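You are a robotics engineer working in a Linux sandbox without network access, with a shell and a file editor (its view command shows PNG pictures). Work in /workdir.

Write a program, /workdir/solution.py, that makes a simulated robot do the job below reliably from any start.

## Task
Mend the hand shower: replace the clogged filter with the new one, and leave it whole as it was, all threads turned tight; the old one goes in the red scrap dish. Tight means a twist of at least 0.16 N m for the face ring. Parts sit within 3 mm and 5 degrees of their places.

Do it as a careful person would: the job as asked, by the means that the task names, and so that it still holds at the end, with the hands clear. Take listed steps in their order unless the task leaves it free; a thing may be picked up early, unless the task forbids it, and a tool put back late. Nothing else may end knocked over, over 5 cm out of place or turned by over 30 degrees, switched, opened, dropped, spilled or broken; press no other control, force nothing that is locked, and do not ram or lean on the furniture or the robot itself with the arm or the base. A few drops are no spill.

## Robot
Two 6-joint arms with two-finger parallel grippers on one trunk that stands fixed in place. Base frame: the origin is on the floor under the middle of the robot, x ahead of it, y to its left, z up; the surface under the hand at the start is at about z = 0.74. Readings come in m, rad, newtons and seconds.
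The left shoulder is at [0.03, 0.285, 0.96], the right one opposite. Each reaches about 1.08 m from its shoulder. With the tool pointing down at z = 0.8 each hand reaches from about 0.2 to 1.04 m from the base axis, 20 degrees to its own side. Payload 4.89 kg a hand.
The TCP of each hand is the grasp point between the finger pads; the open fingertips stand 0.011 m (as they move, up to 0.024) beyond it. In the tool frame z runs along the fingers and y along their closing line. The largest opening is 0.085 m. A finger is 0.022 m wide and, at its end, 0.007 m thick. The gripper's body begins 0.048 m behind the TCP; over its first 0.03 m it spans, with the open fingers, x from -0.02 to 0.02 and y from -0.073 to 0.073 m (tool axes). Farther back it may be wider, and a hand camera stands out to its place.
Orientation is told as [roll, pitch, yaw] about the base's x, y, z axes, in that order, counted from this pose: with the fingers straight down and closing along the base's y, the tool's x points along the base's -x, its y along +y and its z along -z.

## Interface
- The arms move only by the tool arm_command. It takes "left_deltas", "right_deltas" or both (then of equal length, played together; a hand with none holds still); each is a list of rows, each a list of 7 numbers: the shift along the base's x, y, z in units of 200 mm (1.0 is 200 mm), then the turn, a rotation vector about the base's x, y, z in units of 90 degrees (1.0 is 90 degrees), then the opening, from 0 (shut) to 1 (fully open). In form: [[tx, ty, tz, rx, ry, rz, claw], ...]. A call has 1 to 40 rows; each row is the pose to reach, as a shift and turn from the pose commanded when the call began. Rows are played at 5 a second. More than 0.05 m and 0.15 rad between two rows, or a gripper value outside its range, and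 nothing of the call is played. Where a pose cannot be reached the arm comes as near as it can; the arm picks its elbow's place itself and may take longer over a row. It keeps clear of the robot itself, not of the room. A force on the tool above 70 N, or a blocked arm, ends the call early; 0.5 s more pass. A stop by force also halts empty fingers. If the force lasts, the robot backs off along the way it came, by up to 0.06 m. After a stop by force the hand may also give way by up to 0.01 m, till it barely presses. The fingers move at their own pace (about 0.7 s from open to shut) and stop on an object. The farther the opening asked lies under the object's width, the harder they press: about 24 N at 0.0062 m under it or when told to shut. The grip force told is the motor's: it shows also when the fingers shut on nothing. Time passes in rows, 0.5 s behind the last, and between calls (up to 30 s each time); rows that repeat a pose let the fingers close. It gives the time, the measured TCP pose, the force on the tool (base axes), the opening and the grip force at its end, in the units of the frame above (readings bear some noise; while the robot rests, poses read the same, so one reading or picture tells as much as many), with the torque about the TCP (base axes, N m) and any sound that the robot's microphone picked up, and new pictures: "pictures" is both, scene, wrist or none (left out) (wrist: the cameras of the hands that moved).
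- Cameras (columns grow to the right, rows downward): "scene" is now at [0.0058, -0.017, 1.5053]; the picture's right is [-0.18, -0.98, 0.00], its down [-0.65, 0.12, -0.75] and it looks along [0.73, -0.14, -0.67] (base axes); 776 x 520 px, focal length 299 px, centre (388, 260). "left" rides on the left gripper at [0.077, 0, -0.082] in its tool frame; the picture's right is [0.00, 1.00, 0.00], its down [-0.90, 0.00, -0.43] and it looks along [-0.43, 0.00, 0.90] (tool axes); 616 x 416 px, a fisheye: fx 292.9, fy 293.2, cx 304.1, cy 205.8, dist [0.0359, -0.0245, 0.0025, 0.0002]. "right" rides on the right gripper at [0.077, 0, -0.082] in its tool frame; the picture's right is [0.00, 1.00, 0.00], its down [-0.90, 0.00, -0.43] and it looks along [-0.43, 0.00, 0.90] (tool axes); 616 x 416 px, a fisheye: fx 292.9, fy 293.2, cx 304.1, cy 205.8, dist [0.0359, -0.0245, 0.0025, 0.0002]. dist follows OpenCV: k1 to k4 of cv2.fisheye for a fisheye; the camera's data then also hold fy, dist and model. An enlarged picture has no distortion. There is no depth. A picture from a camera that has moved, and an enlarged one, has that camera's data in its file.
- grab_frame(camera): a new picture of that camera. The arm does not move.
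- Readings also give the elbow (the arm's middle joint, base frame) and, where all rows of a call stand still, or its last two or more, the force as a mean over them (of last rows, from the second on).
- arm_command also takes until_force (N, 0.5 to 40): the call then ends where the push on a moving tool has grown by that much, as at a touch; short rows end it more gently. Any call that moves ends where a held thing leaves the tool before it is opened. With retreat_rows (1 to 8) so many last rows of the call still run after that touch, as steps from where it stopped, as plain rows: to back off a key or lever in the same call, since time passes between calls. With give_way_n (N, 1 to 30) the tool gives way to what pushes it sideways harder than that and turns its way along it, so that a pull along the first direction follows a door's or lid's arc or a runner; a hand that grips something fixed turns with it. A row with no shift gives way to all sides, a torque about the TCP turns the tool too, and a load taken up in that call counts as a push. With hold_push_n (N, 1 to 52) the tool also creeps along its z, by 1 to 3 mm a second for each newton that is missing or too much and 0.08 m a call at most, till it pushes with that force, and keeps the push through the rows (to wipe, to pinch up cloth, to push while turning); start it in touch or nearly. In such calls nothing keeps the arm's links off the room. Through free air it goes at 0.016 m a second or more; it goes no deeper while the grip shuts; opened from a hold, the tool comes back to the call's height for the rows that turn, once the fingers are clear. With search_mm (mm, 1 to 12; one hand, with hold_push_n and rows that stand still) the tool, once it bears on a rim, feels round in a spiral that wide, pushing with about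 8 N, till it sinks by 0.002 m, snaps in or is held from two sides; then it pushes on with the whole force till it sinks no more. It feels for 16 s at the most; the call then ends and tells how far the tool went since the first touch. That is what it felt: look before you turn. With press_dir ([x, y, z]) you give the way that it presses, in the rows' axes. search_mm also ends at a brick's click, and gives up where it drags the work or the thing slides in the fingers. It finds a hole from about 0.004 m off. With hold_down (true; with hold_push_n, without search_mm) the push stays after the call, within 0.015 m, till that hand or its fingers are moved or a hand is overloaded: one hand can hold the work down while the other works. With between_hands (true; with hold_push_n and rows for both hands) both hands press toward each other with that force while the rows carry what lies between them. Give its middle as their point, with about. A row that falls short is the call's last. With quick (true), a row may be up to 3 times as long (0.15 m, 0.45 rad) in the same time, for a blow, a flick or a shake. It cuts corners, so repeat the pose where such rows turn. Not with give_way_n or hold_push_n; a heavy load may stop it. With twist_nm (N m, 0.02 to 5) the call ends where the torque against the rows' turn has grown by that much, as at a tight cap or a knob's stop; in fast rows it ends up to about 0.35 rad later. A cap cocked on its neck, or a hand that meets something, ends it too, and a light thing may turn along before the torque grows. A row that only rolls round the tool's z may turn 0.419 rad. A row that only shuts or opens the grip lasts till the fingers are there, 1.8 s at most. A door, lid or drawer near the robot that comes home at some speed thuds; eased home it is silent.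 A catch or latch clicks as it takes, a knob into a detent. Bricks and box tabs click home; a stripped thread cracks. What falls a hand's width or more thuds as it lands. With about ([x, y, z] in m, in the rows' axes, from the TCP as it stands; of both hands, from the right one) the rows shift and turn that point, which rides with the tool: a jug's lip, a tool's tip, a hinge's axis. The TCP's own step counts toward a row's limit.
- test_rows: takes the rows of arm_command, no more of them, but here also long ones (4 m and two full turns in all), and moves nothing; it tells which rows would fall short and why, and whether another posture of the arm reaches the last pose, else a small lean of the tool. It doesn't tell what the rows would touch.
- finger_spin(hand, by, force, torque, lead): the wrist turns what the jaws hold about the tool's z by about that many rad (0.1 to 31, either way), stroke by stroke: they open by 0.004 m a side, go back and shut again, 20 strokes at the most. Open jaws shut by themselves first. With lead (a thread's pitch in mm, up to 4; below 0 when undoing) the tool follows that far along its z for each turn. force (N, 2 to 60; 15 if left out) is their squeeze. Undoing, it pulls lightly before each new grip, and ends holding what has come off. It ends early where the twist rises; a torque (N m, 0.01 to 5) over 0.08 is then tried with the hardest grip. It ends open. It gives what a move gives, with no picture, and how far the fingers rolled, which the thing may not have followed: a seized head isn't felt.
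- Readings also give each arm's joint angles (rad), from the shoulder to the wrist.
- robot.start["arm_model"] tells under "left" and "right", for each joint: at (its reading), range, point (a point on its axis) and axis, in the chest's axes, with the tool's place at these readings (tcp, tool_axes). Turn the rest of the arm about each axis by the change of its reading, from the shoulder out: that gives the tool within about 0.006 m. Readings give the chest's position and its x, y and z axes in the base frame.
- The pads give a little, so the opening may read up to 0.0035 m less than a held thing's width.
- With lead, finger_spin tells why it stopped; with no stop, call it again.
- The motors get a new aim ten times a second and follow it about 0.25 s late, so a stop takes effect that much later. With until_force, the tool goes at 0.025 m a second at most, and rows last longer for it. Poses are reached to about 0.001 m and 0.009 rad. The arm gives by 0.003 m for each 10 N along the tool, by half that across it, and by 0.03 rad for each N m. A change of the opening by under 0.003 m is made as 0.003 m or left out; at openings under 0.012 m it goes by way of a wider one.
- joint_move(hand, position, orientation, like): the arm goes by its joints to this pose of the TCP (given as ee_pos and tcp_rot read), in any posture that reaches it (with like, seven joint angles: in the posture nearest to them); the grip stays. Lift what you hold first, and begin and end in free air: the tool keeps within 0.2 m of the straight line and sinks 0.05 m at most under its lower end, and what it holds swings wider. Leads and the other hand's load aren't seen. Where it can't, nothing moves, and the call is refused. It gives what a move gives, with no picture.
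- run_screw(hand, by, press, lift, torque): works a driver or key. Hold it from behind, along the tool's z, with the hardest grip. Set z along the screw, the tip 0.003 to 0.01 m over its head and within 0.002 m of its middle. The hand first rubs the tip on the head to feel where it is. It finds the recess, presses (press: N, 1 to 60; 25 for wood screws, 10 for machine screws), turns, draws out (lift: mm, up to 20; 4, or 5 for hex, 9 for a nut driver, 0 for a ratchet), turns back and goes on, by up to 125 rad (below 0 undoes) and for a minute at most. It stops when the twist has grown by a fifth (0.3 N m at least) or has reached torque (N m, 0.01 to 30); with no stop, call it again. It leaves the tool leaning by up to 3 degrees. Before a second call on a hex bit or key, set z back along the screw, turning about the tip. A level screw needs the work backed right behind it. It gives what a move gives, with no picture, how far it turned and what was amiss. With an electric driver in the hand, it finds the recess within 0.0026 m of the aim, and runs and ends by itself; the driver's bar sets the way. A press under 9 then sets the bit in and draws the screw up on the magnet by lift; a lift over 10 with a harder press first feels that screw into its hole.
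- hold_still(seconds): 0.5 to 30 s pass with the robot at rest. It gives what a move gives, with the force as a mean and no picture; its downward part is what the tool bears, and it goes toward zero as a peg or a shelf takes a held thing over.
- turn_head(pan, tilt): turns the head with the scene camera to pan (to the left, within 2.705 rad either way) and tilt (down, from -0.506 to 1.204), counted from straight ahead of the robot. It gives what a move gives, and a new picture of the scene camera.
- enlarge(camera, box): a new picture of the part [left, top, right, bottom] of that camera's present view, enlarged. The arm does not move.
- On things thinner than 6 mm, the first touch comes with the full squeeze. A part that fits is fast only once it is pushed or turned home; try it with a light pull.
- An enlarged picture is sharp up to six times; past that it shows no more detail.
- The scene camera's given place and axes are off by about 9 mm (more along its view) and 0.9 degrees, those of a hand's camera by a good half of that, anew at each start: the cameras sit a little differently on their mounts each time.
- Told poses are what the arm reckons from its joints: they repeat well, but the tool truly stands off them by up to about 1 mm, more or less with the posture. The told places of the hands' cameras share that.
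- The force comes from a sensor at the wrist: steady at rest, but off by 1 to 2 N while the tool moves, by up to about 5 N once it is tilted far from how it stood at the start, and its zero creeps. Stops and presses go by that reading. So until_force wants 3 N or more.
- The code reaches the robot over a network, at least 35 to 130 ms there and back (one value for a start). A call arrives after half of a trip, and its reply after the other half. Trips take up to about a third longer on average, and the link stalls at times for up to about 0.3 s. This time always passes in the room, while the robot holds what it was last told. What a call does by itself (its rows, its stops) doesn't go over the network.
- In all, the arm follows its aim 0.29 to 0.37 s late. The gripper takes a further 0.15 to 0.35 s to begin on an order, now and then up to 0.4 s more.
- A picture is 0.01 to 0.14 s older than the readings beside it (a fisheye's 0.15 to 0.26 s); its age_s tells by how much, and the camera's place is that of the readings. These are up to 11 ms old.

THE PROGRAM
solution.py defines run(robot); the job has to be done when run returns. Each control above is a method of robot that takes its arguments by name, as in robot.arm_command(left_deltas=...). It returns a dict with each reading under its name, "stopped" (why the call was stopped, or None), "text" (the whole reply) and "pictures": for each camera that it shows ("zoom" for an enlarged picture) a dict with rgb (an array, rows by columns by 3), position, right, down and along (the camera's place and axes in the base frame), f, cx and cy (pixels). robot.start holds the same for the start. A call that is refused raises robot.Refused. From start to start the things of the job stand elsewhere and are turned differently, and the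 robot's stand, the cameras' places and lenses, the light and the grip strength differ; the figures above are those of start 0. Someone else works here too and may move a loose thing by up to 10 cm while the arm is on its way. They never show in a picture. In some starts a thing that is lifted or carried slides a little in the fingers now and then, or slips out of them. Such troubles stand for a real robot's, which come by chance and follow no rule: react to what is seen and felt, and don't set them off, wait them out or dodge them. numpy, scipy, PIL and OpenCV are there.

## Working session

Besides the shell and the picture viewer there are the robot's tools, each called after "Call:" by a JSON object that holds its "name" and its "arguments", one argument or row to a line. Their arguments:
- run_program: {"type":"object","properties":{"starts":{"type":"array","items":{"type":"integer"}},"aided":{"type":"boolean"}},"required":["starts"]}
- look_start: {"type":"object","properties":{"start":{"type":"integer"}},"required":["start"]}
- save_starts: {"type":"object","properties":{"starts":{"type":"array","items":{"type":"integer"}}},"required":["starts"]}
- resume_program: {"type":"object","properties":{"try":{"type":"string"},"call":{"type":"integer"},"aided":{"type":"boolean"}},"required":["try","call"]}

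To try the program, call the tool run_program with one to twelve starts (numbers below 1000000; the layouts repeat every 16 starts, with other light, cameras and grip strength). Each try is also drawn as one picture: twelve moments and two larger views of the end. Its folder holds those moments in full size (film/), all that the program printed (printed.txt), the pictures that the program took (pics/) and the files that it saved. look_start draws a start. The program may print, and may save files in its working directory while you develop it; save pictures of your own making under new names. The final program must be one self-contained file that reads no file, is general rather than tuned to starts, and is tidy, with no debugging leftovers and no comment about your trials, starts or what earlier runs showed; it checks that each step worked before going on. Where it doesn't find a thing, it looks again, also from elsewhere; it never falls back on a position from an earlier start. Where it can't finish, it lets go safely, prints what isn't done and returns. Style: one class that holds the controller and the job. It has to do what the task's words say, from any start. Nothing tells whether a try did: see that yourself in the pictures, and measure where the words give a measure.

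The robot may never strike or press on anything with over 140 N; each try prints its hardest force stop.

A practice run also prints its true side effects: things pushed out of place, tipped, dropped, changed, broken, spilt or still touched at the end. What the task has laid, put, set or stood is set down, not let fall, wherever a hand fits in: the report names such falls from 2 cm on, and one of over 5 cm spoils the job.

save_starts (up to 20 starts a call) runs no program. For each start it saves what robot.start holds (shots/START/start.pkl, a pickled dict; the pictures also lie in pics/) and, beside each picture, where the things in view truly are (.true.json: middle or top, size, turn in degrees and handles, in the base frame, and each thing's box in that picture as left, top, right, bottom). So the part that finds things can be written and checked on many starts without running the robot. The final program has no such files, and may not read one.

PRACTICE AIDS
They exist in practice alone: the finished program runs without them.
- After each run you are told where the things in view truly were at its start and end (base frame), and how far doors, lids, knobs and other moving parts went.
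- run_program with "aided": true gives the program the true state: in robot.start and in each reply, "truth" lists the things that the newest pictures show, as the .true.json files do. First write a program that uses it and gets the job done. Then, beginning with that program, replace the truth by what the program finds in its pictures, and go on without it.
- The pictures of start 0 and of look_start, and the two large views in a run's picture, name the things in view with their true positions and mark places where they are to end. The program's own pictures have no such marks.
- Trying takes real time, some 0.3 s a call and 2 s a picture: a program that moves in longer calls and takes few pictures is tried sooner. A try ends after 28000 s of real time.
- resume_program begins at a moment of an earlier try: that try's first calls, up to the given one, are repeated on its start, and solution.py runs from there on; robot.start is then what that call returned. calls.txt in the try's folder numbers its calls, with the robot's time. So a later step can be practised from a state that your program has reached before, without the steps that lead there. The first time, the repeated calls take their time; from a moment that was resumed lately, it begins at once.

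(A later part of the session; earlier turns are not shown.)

View /workdir/pics/m0.png

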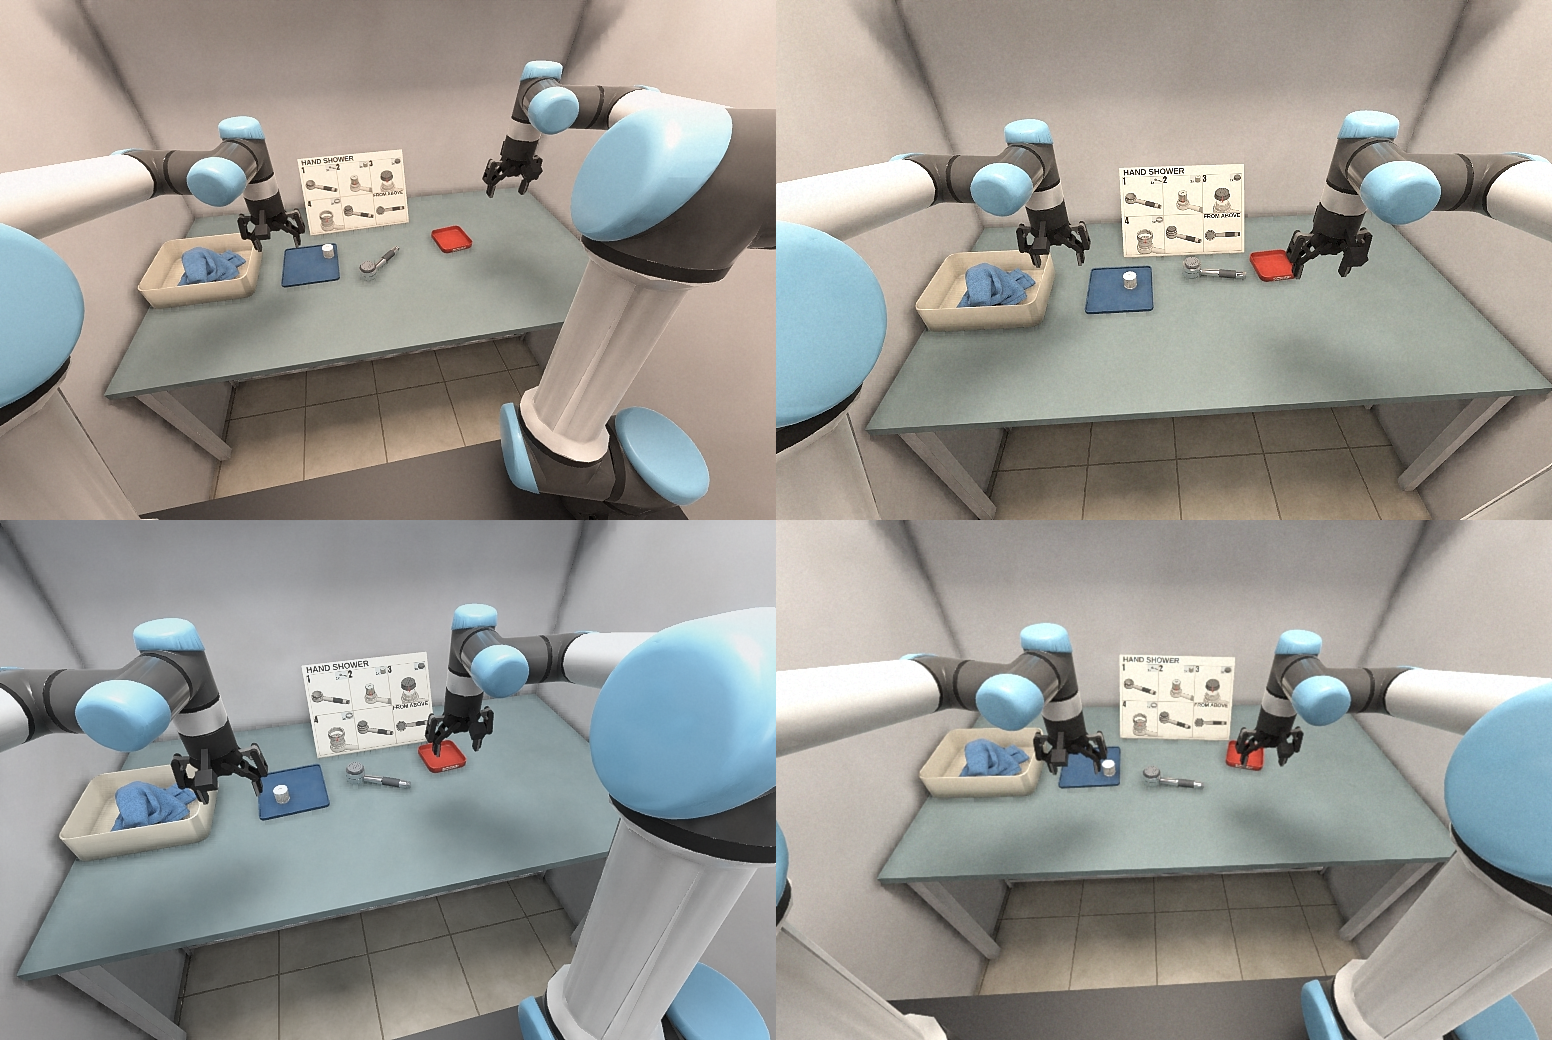

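View /workdir/pics/m1.png

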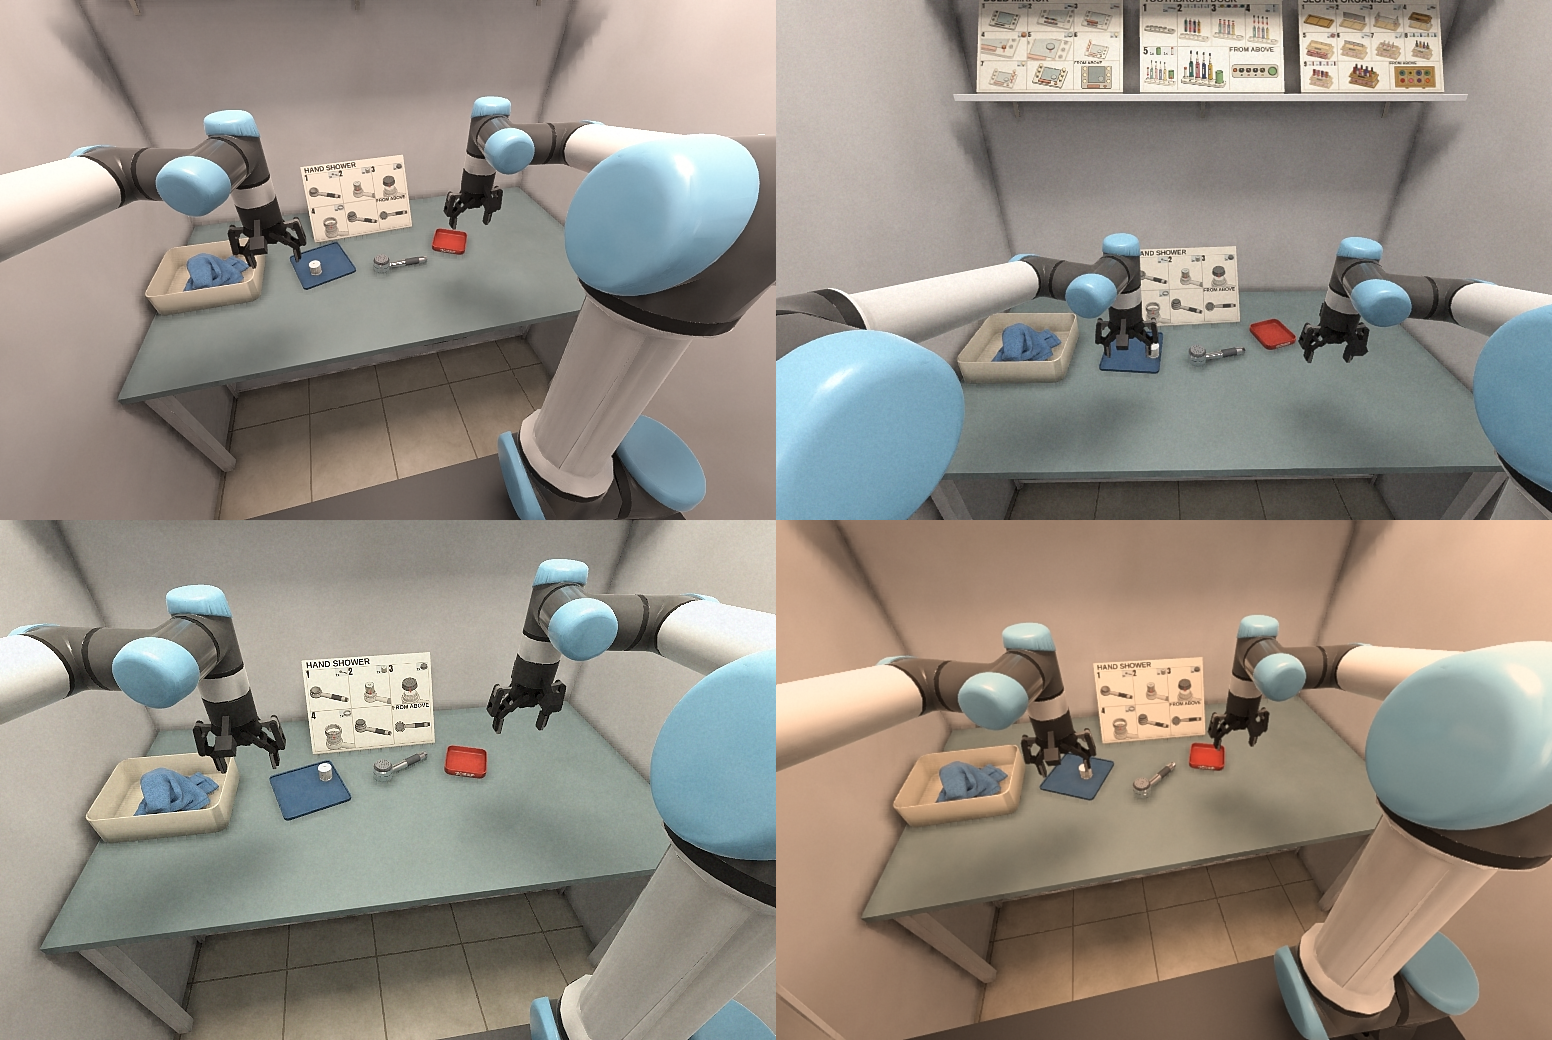

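View /workdir/pics/m2.png

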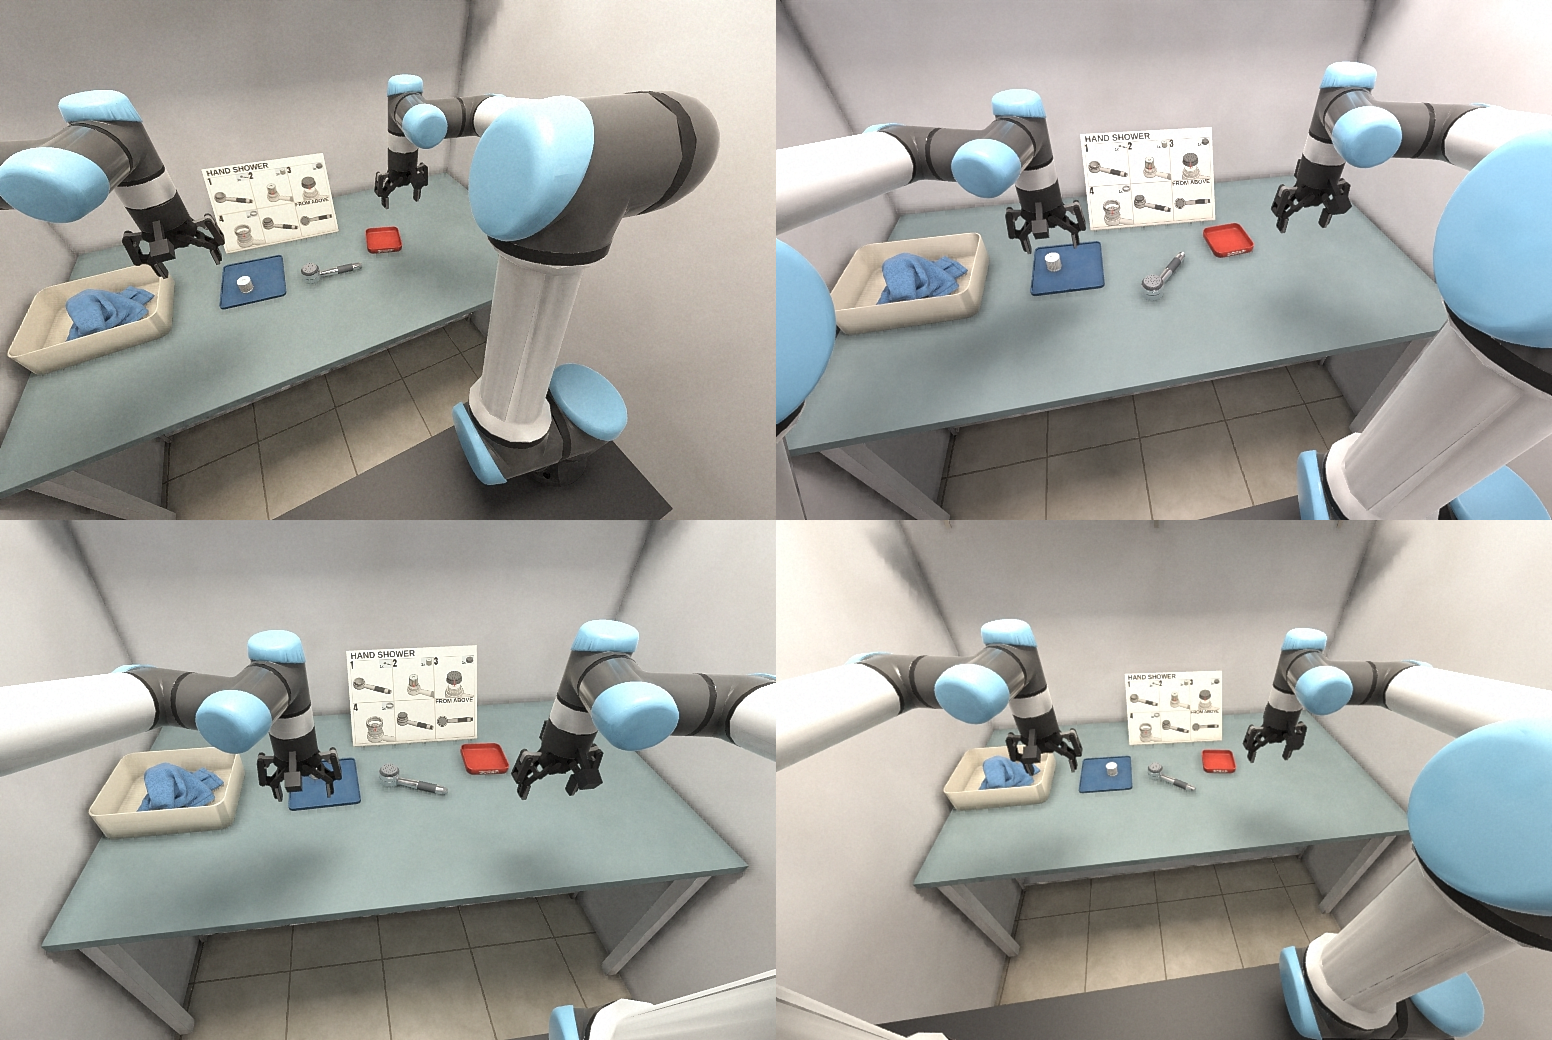

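View /workdir/pics/m3.png

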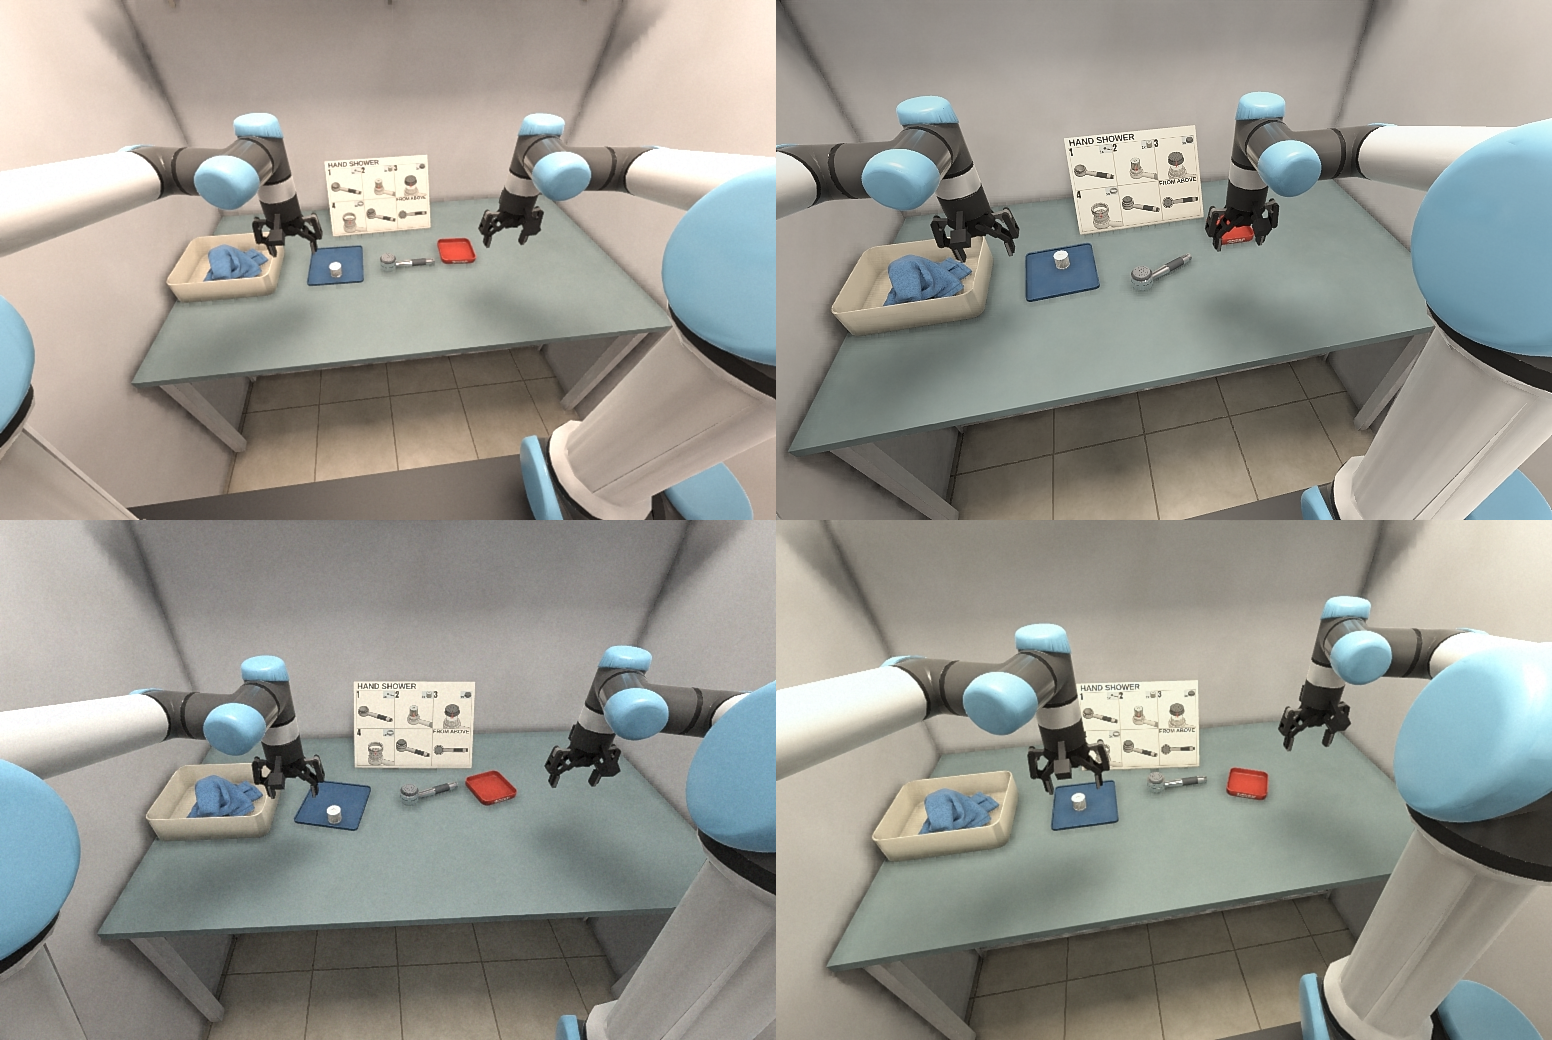

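```bash
cd /workdir; mkdir -p dev; cat > dev/base.py <<'E'
import numpy as np, cv2, json, pickle
from scipy.spatial.transform import Rotation as Rot
np.set_printoptions(precision=4, suppress=True, linewidth=160)
R0 = np.diag([-1.0, 1.0, -1.0])
def tool_rot(rpy): return Rot.from_euler('xyz', rpy).as_matrix() @ R0
def yawR(a, pitch=0.0, roll=0.0):
    return Rot.from_euler('z', a).as_matrix() @ Rot.from_euler('y', pitch).as_matrix() @ Rot.from_euler('x', roll).as_matrix() @ R0
class Dev:
    def __init__(s, robot):
        s.r = robot; s.last = robot.start; s.T = {}
        s.p = {h: np.array(s.last[h+'_ee_pos']) for h in ('left','right')}
        s.R = {h: tool_rot(s.last[h+'_tcp_rot']) for h in ('left','right')}
        s.g = {h: 1.0 if s.last[h+'_finger_gap']>0.083 else 0.0 for h in ('left','right')}
        s.note(robot.start)
    def note(s, o):
        if 'left_ee_pos' in o: s.last = o
        for t in o.get('truth', []) or []:
            if 'centre' in t: s.T[t['name']] = t
        return o
    def sync(s, h):
        s.p[h] = np.array(s.last[h+'_ee_pos']); s.R[h] = tool_rot(s.last[h+'_tcp_rot'])
    def show(s, h, tag=''):
        o = s.last
        print(tag, h, 't', o['t'], 'p', o[h+'_ee_pos'], 'r', o[h+'_tcp_rot'], 'F', o[h+'_contact_force'], 'T', o[h+'_wrist_torque'], 'gap', o[h+'_finger_gap'], 'gf', o[h+'_grasp_force'], 'stop', o['stopped'], [l for l in o['text'].split('\n') if not l.startswith(('left_','right_','chest','head','t:'))])
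    def move(s, h, p=None, R=None, g=None, step=0.04, rstep=0.14, hold=0, **kw):
        p = s.p[h] if p is None else np.array(p, float); R = s.R[h] if R is None else R
        g = s.g[h] if g is None else g
        d = p - s.p[h]; rv = Rot.from_matrix(R @ s.R[h].T).as_rotvec()
        n = max(1, int(np.ceil(max(np.linalg.norm(d)/step, np.linalg.norm(rv)/rstep))))
        n = min(n, 40-hold)
        rows = [list(d*k/n/0.2)+list(rv*k/n/(np.pi/2))+[g] for k in range(1, n+1)]
        rows += [rows[-1]]*hold
        o = s.note(s.r.arm_command(**{h+'_deltas': [[float(x) for x in r] for r in rows]}, **kw))
        s.p[h] = p; s.R[h] = R; s.g[h] = g
        if o['stopped'] or any(k in kw for k in ('hold_push_n','give_way_n')): s.sync(h)
        return o
    def pic(s, cam, box=None):
        o = s.r.grab_frame(camera=cam) if box is None else s.r.enlarge(camera=cam, box=[int(b) for b in box])
        s.note(o)
        return o['pictures'][cam if box is None else 'zoom']
    def zoom_at(s, cam, P, half, base=None):
        c = base or s.pic(cam); u = project(c, np.array([P]))[0]
        H, W = c['rgb'].shape[:2]; hw = half*W/H
        x = np.clip(u[0], hw, W-hw); y = np.clip(u[1], half, H-half)
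        return s.pic(cam, [x-hw, y-half, x+hw, y+half])
    def truth(s, tag=''):
        for n, t in s.T.items():
            if 'wash' in n or 'pyjama' in n: continue
            print(tag, '  ', n, t['centre'], t.get('size'), 'yaw', t.get('yaw'), 'tilt', t.get('tilt'), t.get('foot_top_z'), {k:v for k,v in t.items() if k not in('name','centre','size','yaw','tilt','foot_top_z','box')})
def project(c, P):
    d = np.asarray(P, float) - c['position']
    x, y, z = d @ c['right'], d @ c['down'], d @ c['along']
    if c.get('model') == 'fisheye':
        r = np.hypot(x, y) + 1e-12; th = np.arctan2(r, z); k = c['dist']
        td = th*(1+k[0]*th**2+k[1]*th**4+k[2]*th**6+k[3]*th**8)
        return np.stack([c['cx']+c['f']*td*x/r, c['cy']+c['fy']*td*y/r], -1)
    return np.stack([c['cx']+c['f']*x/z, c['cy']+c.get('fy', c['f'])*y/z], -1)
E
cat > dev/e1.py <<'E'
def run(robot):
    d = Dev(robot); d.truth()
    sc = robot.start['pictures']['scene']
    d.pic('scene', [290,145,420,240])
    H = np.array(d.T['face ring']['centre']); F = np.array(d.T['new filter']['centre'])
    d.zoom_at('scene', d.T['hand shower']['centre'], 43, sc)
    # card with the left camera
    d.move('left', [0.78, -0.10, 0.95], yawR(0, -1.0))
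    d.show('left')
    c = d.pic('left'); print({k:v for k,v in c.items() if k!='rgb'})
    z = d.pic('left', [154,60,454,262]); print({k:v for k,v in z.items() if k!='rgb'}, z['rgb'].shape)
    d.move('left', [H[0], H[1], 0.95], yawR(0))
    d.move('left', [H[0], H[1], 0.85], yawR(0))
    c = d.pic('left'); d.zoom_at('left', H, 70, c)
    d.move('left', [H[0]+0.077, H[1], 0.85], yawR(0))
    c = d.pic('left'); d.zoom_at('left', H, 70, c)
    d.move('left', [H[0]-0.07, H[1], 0.80], yawR(0, -0.3))
    c = d.pic('left'); d.zoom_at('left', H, 70, c)
    d.move('left', [H[0]-0.07, H[1], 0.90], yawR(0))
    d.move('left', [F[0], F[1], 0.9], yawR(0))
    d.move('left', [F[0], F[1], 0.83], yawR(0))
    c = d.pic('left'); d.zoom_at('left', F, 60, c)
    d.truth()
E
cat dev/base.py dev/e1.py > solution.py
```

```text
(no output)
```

Call:
{"name": "run_program", "arguments": {
  "starts": [0],
  "aided": true
}}

```text
start 0: the program ran to its end; ended at 16 s after 20 calls; force stops 0; side effects: none; picture: runs/002_start0/film.png
truly, at the start (base frame, m): hand shower middle [0.795, -0.127, 0.758], turned -48.0 degrees; new filter middle [0.878, 0.06, 0.765], turned 132.0 degrees; spray plate middle [0.746, -0.074, 0.784], turned -48.0 degrees; face ring middle [0.746, -0.074, 0.775], turned -48.0 degrees; red scrap dish top [0.881, -0.427, 0.744], turned -81.0 degrees; spares tray middle [0.842, 0.127, 0.745], turned -89.0 degrees; red scrap dish middle [0.881, -0.427, 0.752], turned -81.0 degrees
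truly, at the end (base frame, m): hand shower middle [0.795, -0.127, 0.758], turned -48.0 degrees; new filter middle [0.878, 0.06, 0.765], turned 132.0 degrees; spray plate middle [0.746, -0.074, 0.784], turned -48.0 degrees; face ring middle [0.746, -0.074, 0.775], turned -48.0 degrees; red scrap dish top [0.881, -0.427, 0.744], turned -81.0 degrees; spares tray middle [0.842, 0.127, 0.745], turned -89.0 degrees; shower leaflet middle [1.123, -0.075, 0.873], turned -87.0 degrees; red scrap dish middle [0.881, -0.427, 0.752], turned -81.0 degrees; wash tub middle [0.84, 0.47, 0.785], turned -90.0 degrees; blue pyjama top middle [0.843, 0.479, 0.776], its own corners (two of the hem, then the upper outer ends) [[0.764, 0.475, 0.745], [0.836, 0.483, 0.745], [0.892, 0.381, 0.745], [0.788, 0.556, 0.745]], the middle of its top edge [0.927, 0.456, 0.749], 20% lying open
    hand shower [0.795, -0.127, 0.758] [0.204, 0.058, 0.036] yaw -48.0 tilt 0 [0.74, 0.776] {}
    new filter [0.878, 0.06, 0.765] [0.04, 0.04, 0.04] yaw 132.0 tilt 0 [0.745, 0.785] {}
    spray plate [0.746, -0.074, 0.784] [0.052, 0.051, 0.017] yaw -48.0 tilt 0 [0.776, 0.793] {}
    face ring [0.746, -0.074, 0.775] [0.059, 0.059, 0.017] yaw -48.0 tilt 0 [0.766, 0.783] {}
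    spares tray [0.842, 0.127, 0.745] [0.2, 0.2, 0.011] yaw -89.0 tilt 0 [0.74, 0.751] {}
    red scrap dish [0.881, -0.427, 0.752] [0.13, 0.13, 0.025] yaw -81.0 tilt 0 [0.74, 0.765] {}
 left t 3.3 p [0.7802, -0.099, 0.9506] r [0.002, -1.0, 0.0] F [-0.2, -2.1, -0.5] T [0.11, -0.01, 0.31] gap 0.0853 gf 0.0 stop None ["left joints allow a turn about the tool's z of: [3.316, -2.618]"]
{'position': array([ 0.6709, -0.099 ,  0.9308]), 'right': array([-0.0012,  1.    ,  0.0011]), 'down': array([ 0.1254, -0.001 ,  0.9921]), 'along': array([ 0.9921,  0.0013, -0.1254]), 'f': 292.9, 'cx': 304.1, 'cy': 205.8, 'fy': 293.2, 'dist': array([ 0.0359, -0.0245,  0.0025,  0.0002]), 'model': 'fisheye', 'age_s': 0.183}
{'position': array([ 0.671 , -0.0989,  0.9308]), 'right': array([-0.0013,  1.    ,  0.0011]), 'down': array([ 0.1254, -0.001 ,  0.9921]), 'along': array([ 0.9921,  0.0014, -0.1254]), 'f': 504.3, 'cx': 308.1, 'cy': 404.0, 'age_s': 0.186} (616, 616, 3)
    hand shower [0.795, -0.127, 0.758] [0.204, 0.058, 0.036] yaw -48.0 tilt 0 [0.74, 0.776] {}
    new filter [0.878, 0.06, 0.765] [0.04, 0.04, 0.04] yaw 132.0 tilt 0 [0.745, 0.785] {}
    spray plate [0.746, -0.074, 0.784] [0.052, 0.051, 0.017] yaw -48.0 tilt 0 [0.776, 0.793] {}
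    face ring [0.746, -0.074, 0.775] [0.059, 0.059, 0.017] yaw -48.0 tilt 0 [0.766, 0.783] {}
    spares tray [0.842, 0.127, 0.745] [0.2, 0.2, 0.011] yaw -89.0 tilt 0 [0.74, 0.751] {}
    red scrap dish [0.881, -0.427, 0.752] [0.13, 0.13, 0.025] yaw -81.0 tilt 0 [0.74, 0.765] {}
    shower leaflet [1.123, -0.075, 0.873] [0.42, 0.193, 0.265] yaw -87.0 tilt 0 [0.74, 1.005] {}
```

```bash
cd /workdir; ls runs/002_start0 runs/002_start0/pics; cat runs/002_start0/calls.txt | cut -c1-200; cat > dev/mont.py <<'E'
import cv2,sys,numpy as np,os
def mont(files,out,cols=3,h=500):
    ims=[]
    for f in files:
        im=cv2.imread(f) if isinstance(f,str) else f
        im=cv2.resize(im,(int(im.shape[1]*h/im.shape[0]),h),interpolation=cv2.INTER_AREA if im.shape[0]>h else cv2.INTER_CUBIC)
        if isinstance(f,str): cv2.putText(im,'/'.join(f.split('/')[-3:]).replace('pics/',''),(3,12),0,0.42,(0,255,255),1)
        ims.append(im)
    w=max(i.shape[1] for i in ims)
    ims=[np.pad(i,((0,0),(0,w-i.shape[1]),(0,0))) for i in ims]
    while len(ims)%cols: ims.append(np.zeros_like(ims[0]))
    cv2.imwrite(out,np.vstack([np.hstack(ims[i:i+cols]) for i in range(0,len(ims),cols)]))
if __name__=='__main__':
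    mont(sys.argv[4:],sys.argv[1],int(sys.argv[2]),int(sys.argv[3]))
E
```

```text
runs/002_start0:
calls.txt
film
film.png
pics
printed.txt
solution.py

runs/002_start0/pics:
000_left.json
000_left.png
000_right.json
000_right.png
000_scene.json
000_scene.png
001_zoom.json
001_zoom.png
002_zoom.json
002_zoom.png
004_left.json
004_left.png
005_zoom.json
005_zoom.png
009_left.json
009_left.png
010_zoom.json
010_zoom.png
012_left.json
012_left.png
013_zoom.json
013_zoom.png
016_left.json
016_left.png
017_zoom.json
017_zoom.png
022_left.json
022_left.png
023_zoom.json
023_zoom.png
1 0.1 s enlarge
2 0.2 s enlarge
3 3.3 s arm_command
4 3.3 s grab_frame
5 3.4 s enlarge
6 5.8 s arm_command
7 7.9 s arm_command
8 7.9 s grab_frame
9 8.0 s enlarge
10 9.2 s arm_command
11 9.3 s grab_frame
12 9.3 s enlarge
13 10.9 s arm_command
14 10.9 s grab_frame
15 11.0 s enlarge
16 13.1 s arm_command
17 15.2 s arm_command
18 16.2 s arm_command
19 16.3 s grab_frame
20 16.3 s enlarge
```

```bash
cd /workdir; P=runs/002_start0/pics; python dev/mont.py pics/a.png 2 700 $P/001_zoom.png $P/005_zoom.png; python dev/mont.py pics/b.png 3 520 $P/002_zoom.png $P/009_left.png $P/010_zoom.png $P/013_zoom.png $P/017_zoom.png $P/023_zoom.png
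```

```text
(no output)
```

View /workdir/pics/a.png

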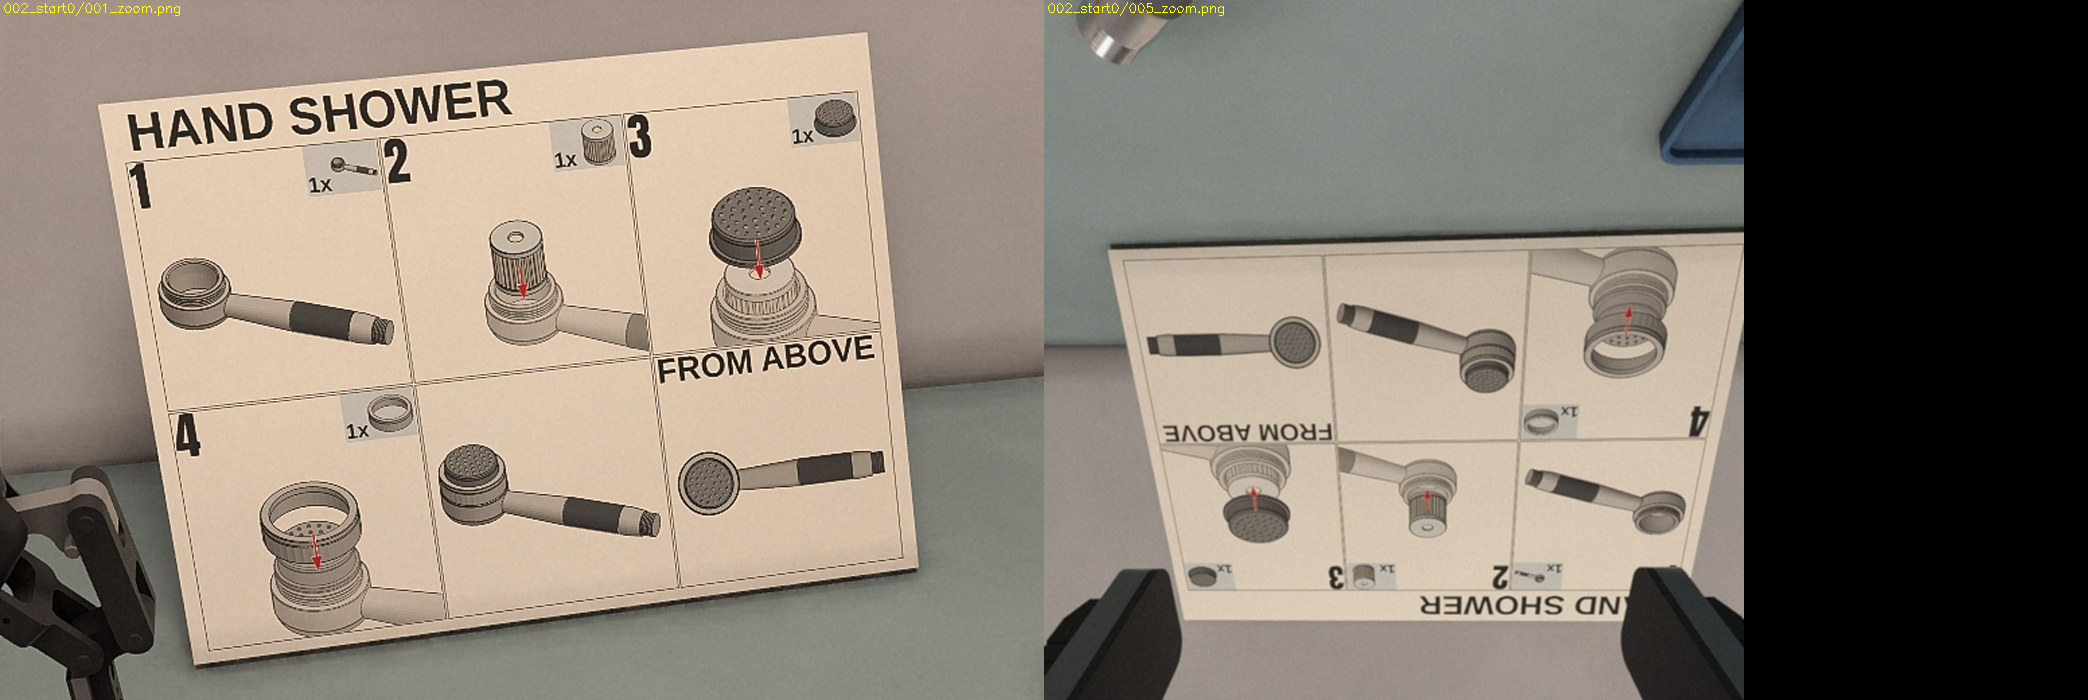

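View /workdir/pics/b.png

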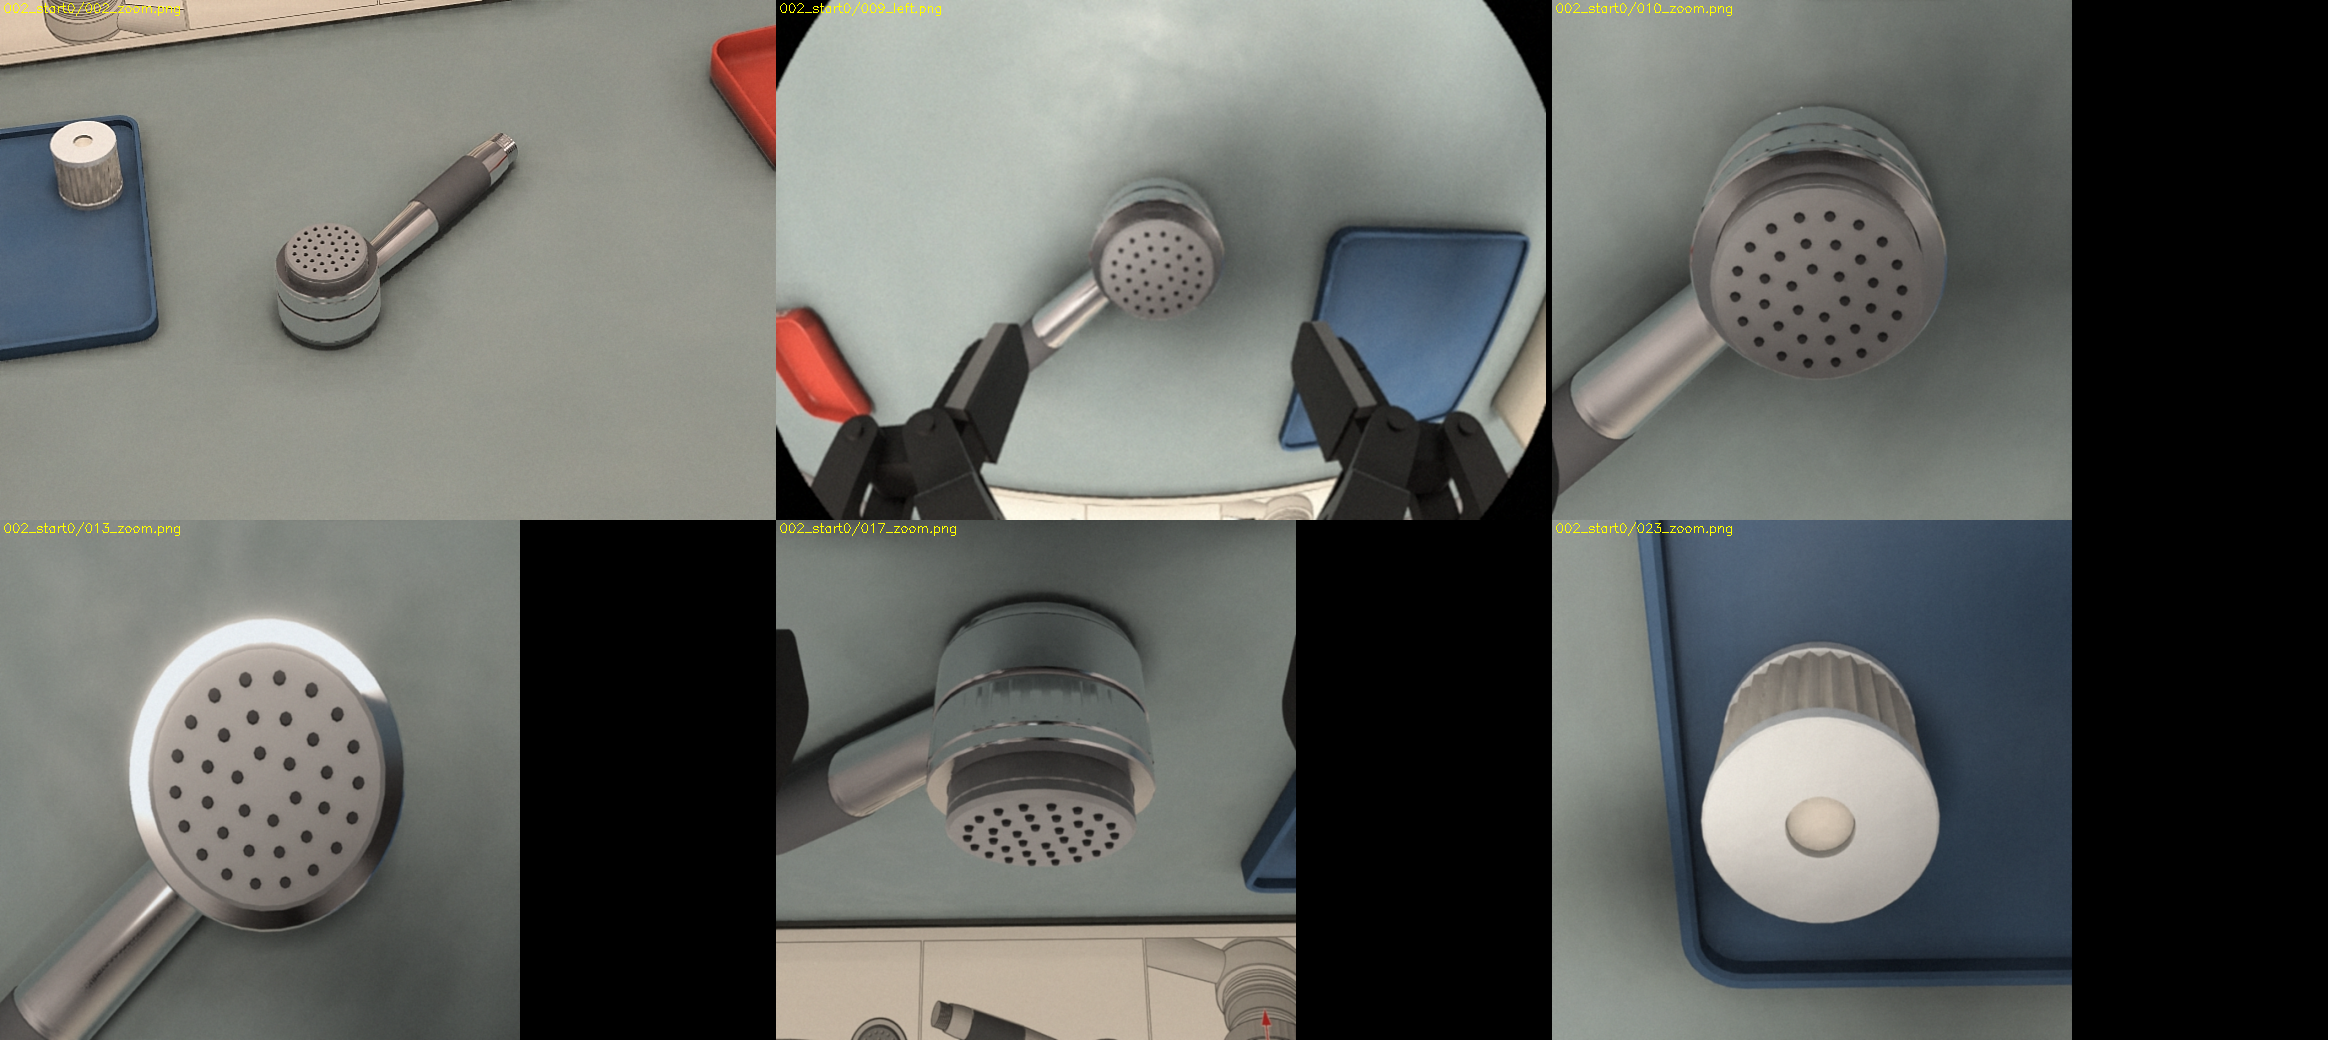

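```bash
cd /workdir; cat > dev/e2.py <<'E'
def run(robot):
    d = Dev(robot)
    H = np.array(d.T['face ring']['centre']); M = np.array(d.T['hand shower']['centre'])
    a = np.radians(d.T['hand shower']['yaw']); h = np.array([np.cos(a), np.sin(a), 0])
    # finger reach
    d.move('left', [0.62, 0.15, 0.79], yawR(0))
    for g in (1.0, 0.067/0.085, 0.059/0.085, 0.047/0.085, 0.04/0.085, 0.024/0.085, 0.0):
        d.move('left', [0.62, 0.15, 0.772], g=g, hold=5)
        d.move('left', [0.62, 0.15, 0.745], step=0.001, until_force=3)
        d.show('left', f'touch {g*0.085:.3f}')
        d.note(robot.hold_still(seconds=0.5)); d.show('left', '   still')
    d.move('left', [0.62, 0.2, 0.95], g=1.0)
    # views
    y = a + np.pi/2
    n = np.array([np.cos(y), np.sin(y), 0])
    d.move('right', M + [0,0,0.2], yawR(y, 0.44))
    d.move('right', M + [0,0,0.12] + n*0.034, yawR(y, 0.44))
    c = d.pic('right'); d.pic('right', [104, 70, 504, 340])
    d.move('right', M + [0,0,0.2]- n*0.1, yawR(y, 0))
    d.move('right', M + [0,0,0.06]- n*0.1, yawR(y, -0.7))
    c = d.pic('right'); d.pic('right', [104, 10, 504, 280])
    d.show('right')
E
cat dev/base.py dev/e2.py > solution.py
```

```text
(no output)
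```

Call:
{"name": "run_program", "arguments": {
  "starts": [12],
  "aided": true
}}

```text
start 12: the program ran to its end; ended at 58 s after 31 calls; force stops 0; side effects: none; picture: runs/003_start12/film.png
truly, at the start (base frame, m): hand shower middle [0.808, -0.159, 0.758], turned -89.0 degrees; new filter middle [0.789, 0.104, 0.765], turned 31.0 degrees; spray plate middle [0.807, -0.087, 0.784], turned -89.0 degrees; face ring middle [0.807, -0.087, 0.775], turned -89.0 degrees; red scrap dish top [0.856, -0.358, 0.744], turned -94.0 degrees; red scrap dish middle [0.856, -0.358, 0.752], turned -94.0 degrees; spares tray middle [0.841, 0.105, 0.745], turned -91.0 degrees
truly, at the end (base frame, m): hand shower middle [0.808, -0.159, 0.758], turned -89.0 degrees; new filter middle [0.789, 0.104, 0.765], turned 31.0 degrees; spray plate middle [0.807, -0.087, 0.784], turned -89.0 degrees; face ring middle [0.807, -0.087, 0.775], turned -89.0 degrees; red scrap dish top [0.856, -0.358, 0.744], turned -94.0 degrees; red scrap dish middle [0.856, -0.358, 0.752], turned -94.0 degrees; spares tray middle [0.841, 0.105, 0.745], turned -91.0 degrees; wash tub middle [0.84, 0.47, 0.785], turned -90.0 degrees; blue pyjama top middle [0.843, 0.479, 0.776], its own corners (two of the hem, then the upper outer ends) [[0.764, 0.475, 0.745], [0.836, 0.483, 0.745], [0.892, 0.381, 0.745], [0.788, 0.556, 0.745]], the middle of its top edge [0.927, 0.456, 0.749], 20% lying open; shower leaflet middle [1.123, -0.085, 0.873], turned -89.0 degrees
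 force on the tool changed by as much as was asked; the commanded pose now lies on the row's line, as far along as the tool got"]
   still left t 30.9 p [0.6199, 0.1501, 0.7609] r [0.0, 0.002, -0.002] F [-0.1, -0.3, 0.3] T [0.02, -0.03, 0.02] gap 0.0471 gf 0.1 stop None []
touch 0.040 left t 35.8 p [0.6194, 0.1499, 0.7621] r [0.0, 0.002, -0.002] F [-0.3, -0.5, 1.0] T [0.08, -0.02, 0.02] gap 0.0405 gf 0.0 stop stopped in row 12 (left hand): the force on the tool changed by as much as was asked; the commanded pose now lies on the row's line, as far along as the tool got ["left joints allow a turn about the tool's z of: [3.142, -2.793]", "stopped in row 12 (left hand): the force on the tool changed by as much as was asked; the commanded pose now lies on the row's line, as far along as the tool got"]
   still left t 36.9 p [0.6195, 0.15, 0.7622] r [0.0, 0.002, -0.002] F [0.1, -0.3, 0.6] T [0.05, 0.02, 0.01] gap 0.0405 gf 0.1 stop None []
touch 0.024 left t 41.6 p [0.6204, 0.1498, 0.7635] r [0.0, 0.002, -0.002] F [-0.2, -0.5, 1.2] T [0.08, -0.02, 0.02] gap 0.0243 gf 0.2 stop stopped in row 11 (left hand): the force on the tool changed by as much as was asked; the commanded pose now lies on the row's line, as far along as the tool got ["left joints allow a turn about the tool's z of: [3.142, -2.793]", "stopped in row 11 (left hand): the force on the tool changed by as much as was asked; the commanded pose now lies on the row's line, as far along as the tool got"]
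   still left t 42.8 p [0.6204, 0.1498, 0.7635] r [0.0, 0.002, -0.002] F [0.2, -0.5, 0.5] T [0.06, 0.03, 0.03] gap 0.0243 gf 0.0 stop None []
touch 0.000 left t 47.5 p [0.6197, 0.1508, 0.7635] r [0.0, 0.002, -0.002] F [-0.1, -0.4, 0.5] T [0.08, -0.06, 0.0] gap 0.0 gf 29.7 stop stopped in row 11 (left hand): the force on the tool changed by as much as was asked; the commanded pose now lies on the row's line, as far along as the tool got ["left joints allow a turn about the tool's z of: [3.142, -2.793]", "stopped in row 11 (left hand): the force on the tool changed by as much as was asked; the commanded pose now lies on the row's line, as far along as the tool got"]
   still left t 48.6 p [0.6197, 0.1508, 0.7635] r [0.0, 0.002, -0.002] F [-0.1, -0.3, 0.7] T [0.08, -0.04, 0.0] gap 0.0 gf 30.3 stop None []
 right t 57.7 p [0.6773, -0.1697, 0.8644] r [0.005, -0.724, 0.015] F [-0.6, -2.1, 1.5] T [0.25, 0.1, 0.17] gap 0.0852 gf 0.0 stop None ["right joints allow a turn about the tool's z of: [2.793, -3.142]"]
```

```bash
cd /workdir; grep still runs/003_start12/printed.txt | cut -c1-150; P=runs/003_start12/pics; ls $P | grep png; python dev/mont.py pics/a.png 2 616 $(ls $P/*zoom.png); cat $P/*zoom.json
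```

```text
   still left t 10.5 p [0.6203, 0.15, 0.7503] r [0.0, 0.002, -0.002] F [-0.1, 0.1, 0.8] T [-0.02, -0.02, -0.01] gap 0.0852 gf 0.1 stop None []
   still left t 17.7 p [0.6202, 0.1498, 0.7566] r [0.0, 0.002, -0.002] F [0.1, -0.3, 0.9] T [0.05, 0.0, 0.02] gap 0.0672 gf 0.1 stop None []
   still left t 24.6 p [0.6202, 0.1503, 0.7585] r [0.0, 0.002, -0.002] F [0.2, -0.3, 0.6] T [0.04, 0.01, 0.01] gap 0.0591 gf 0.2 stop None []
   still left t 30.9 p [0.6199, 0.1501, 0.7609] r [0.0, 0.002, -0.002] F [-0.1, -0.3, 0.3] T [0.02, -0.03, 0.02] gap 0.0471 gf 0.1 stop None []
   still left t 36.9 p [0.6195, 0.15, 0.7622] r [0.0, 0.002, -0.002] F [0.1, -0.3, 0.6] T [0.05, 0.02, 0.01] gap 0.0405 gf 0.1 stop None []
   still left t 42.8 p [0.6204, 0.1498, 0.7635] r [0.0, 0.002, -0.002] F [0.2, -0.5, 0.5] T [0.06, 0.03, 0.03] gap 0.0243 gf 0.0 stop None []
   still left t 48.6 p [0.6197, 0.1508, 0.7635] r [0.0, 0.002, -0.002] F [-0.1, -0.3, 0.7] T [0.08, -0.04, 0.0] gap 0.0 gf 30.3 stop None []
000_left.png
000_right.png
000_scene.png
034_right.png
035_zoom.png
038_right.png
039_zoom.png
{"position": [0.7733, -0.1688, 1.0292], "right": [-0.0156, 0.9999, -0.0007], "down": [0.9996, 0.0155, 0.0251], "along": [0.0251, -0.0003, -0.9997], "f": 351.6, "cx": 308.1, "cy": 309.2, "age_s": 0.185}{"position": [0.5652, -0.1731, 0.8737], "right": [-0.0201, 0.9998, 0.0042], "down": [0.3922, 0.004, 0.9198], "along": [0.9196, 0.0201, -0.3922], "f": 313.7, "cx": 308.0, "cy": 410.7, "age_s": 0.162}
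```

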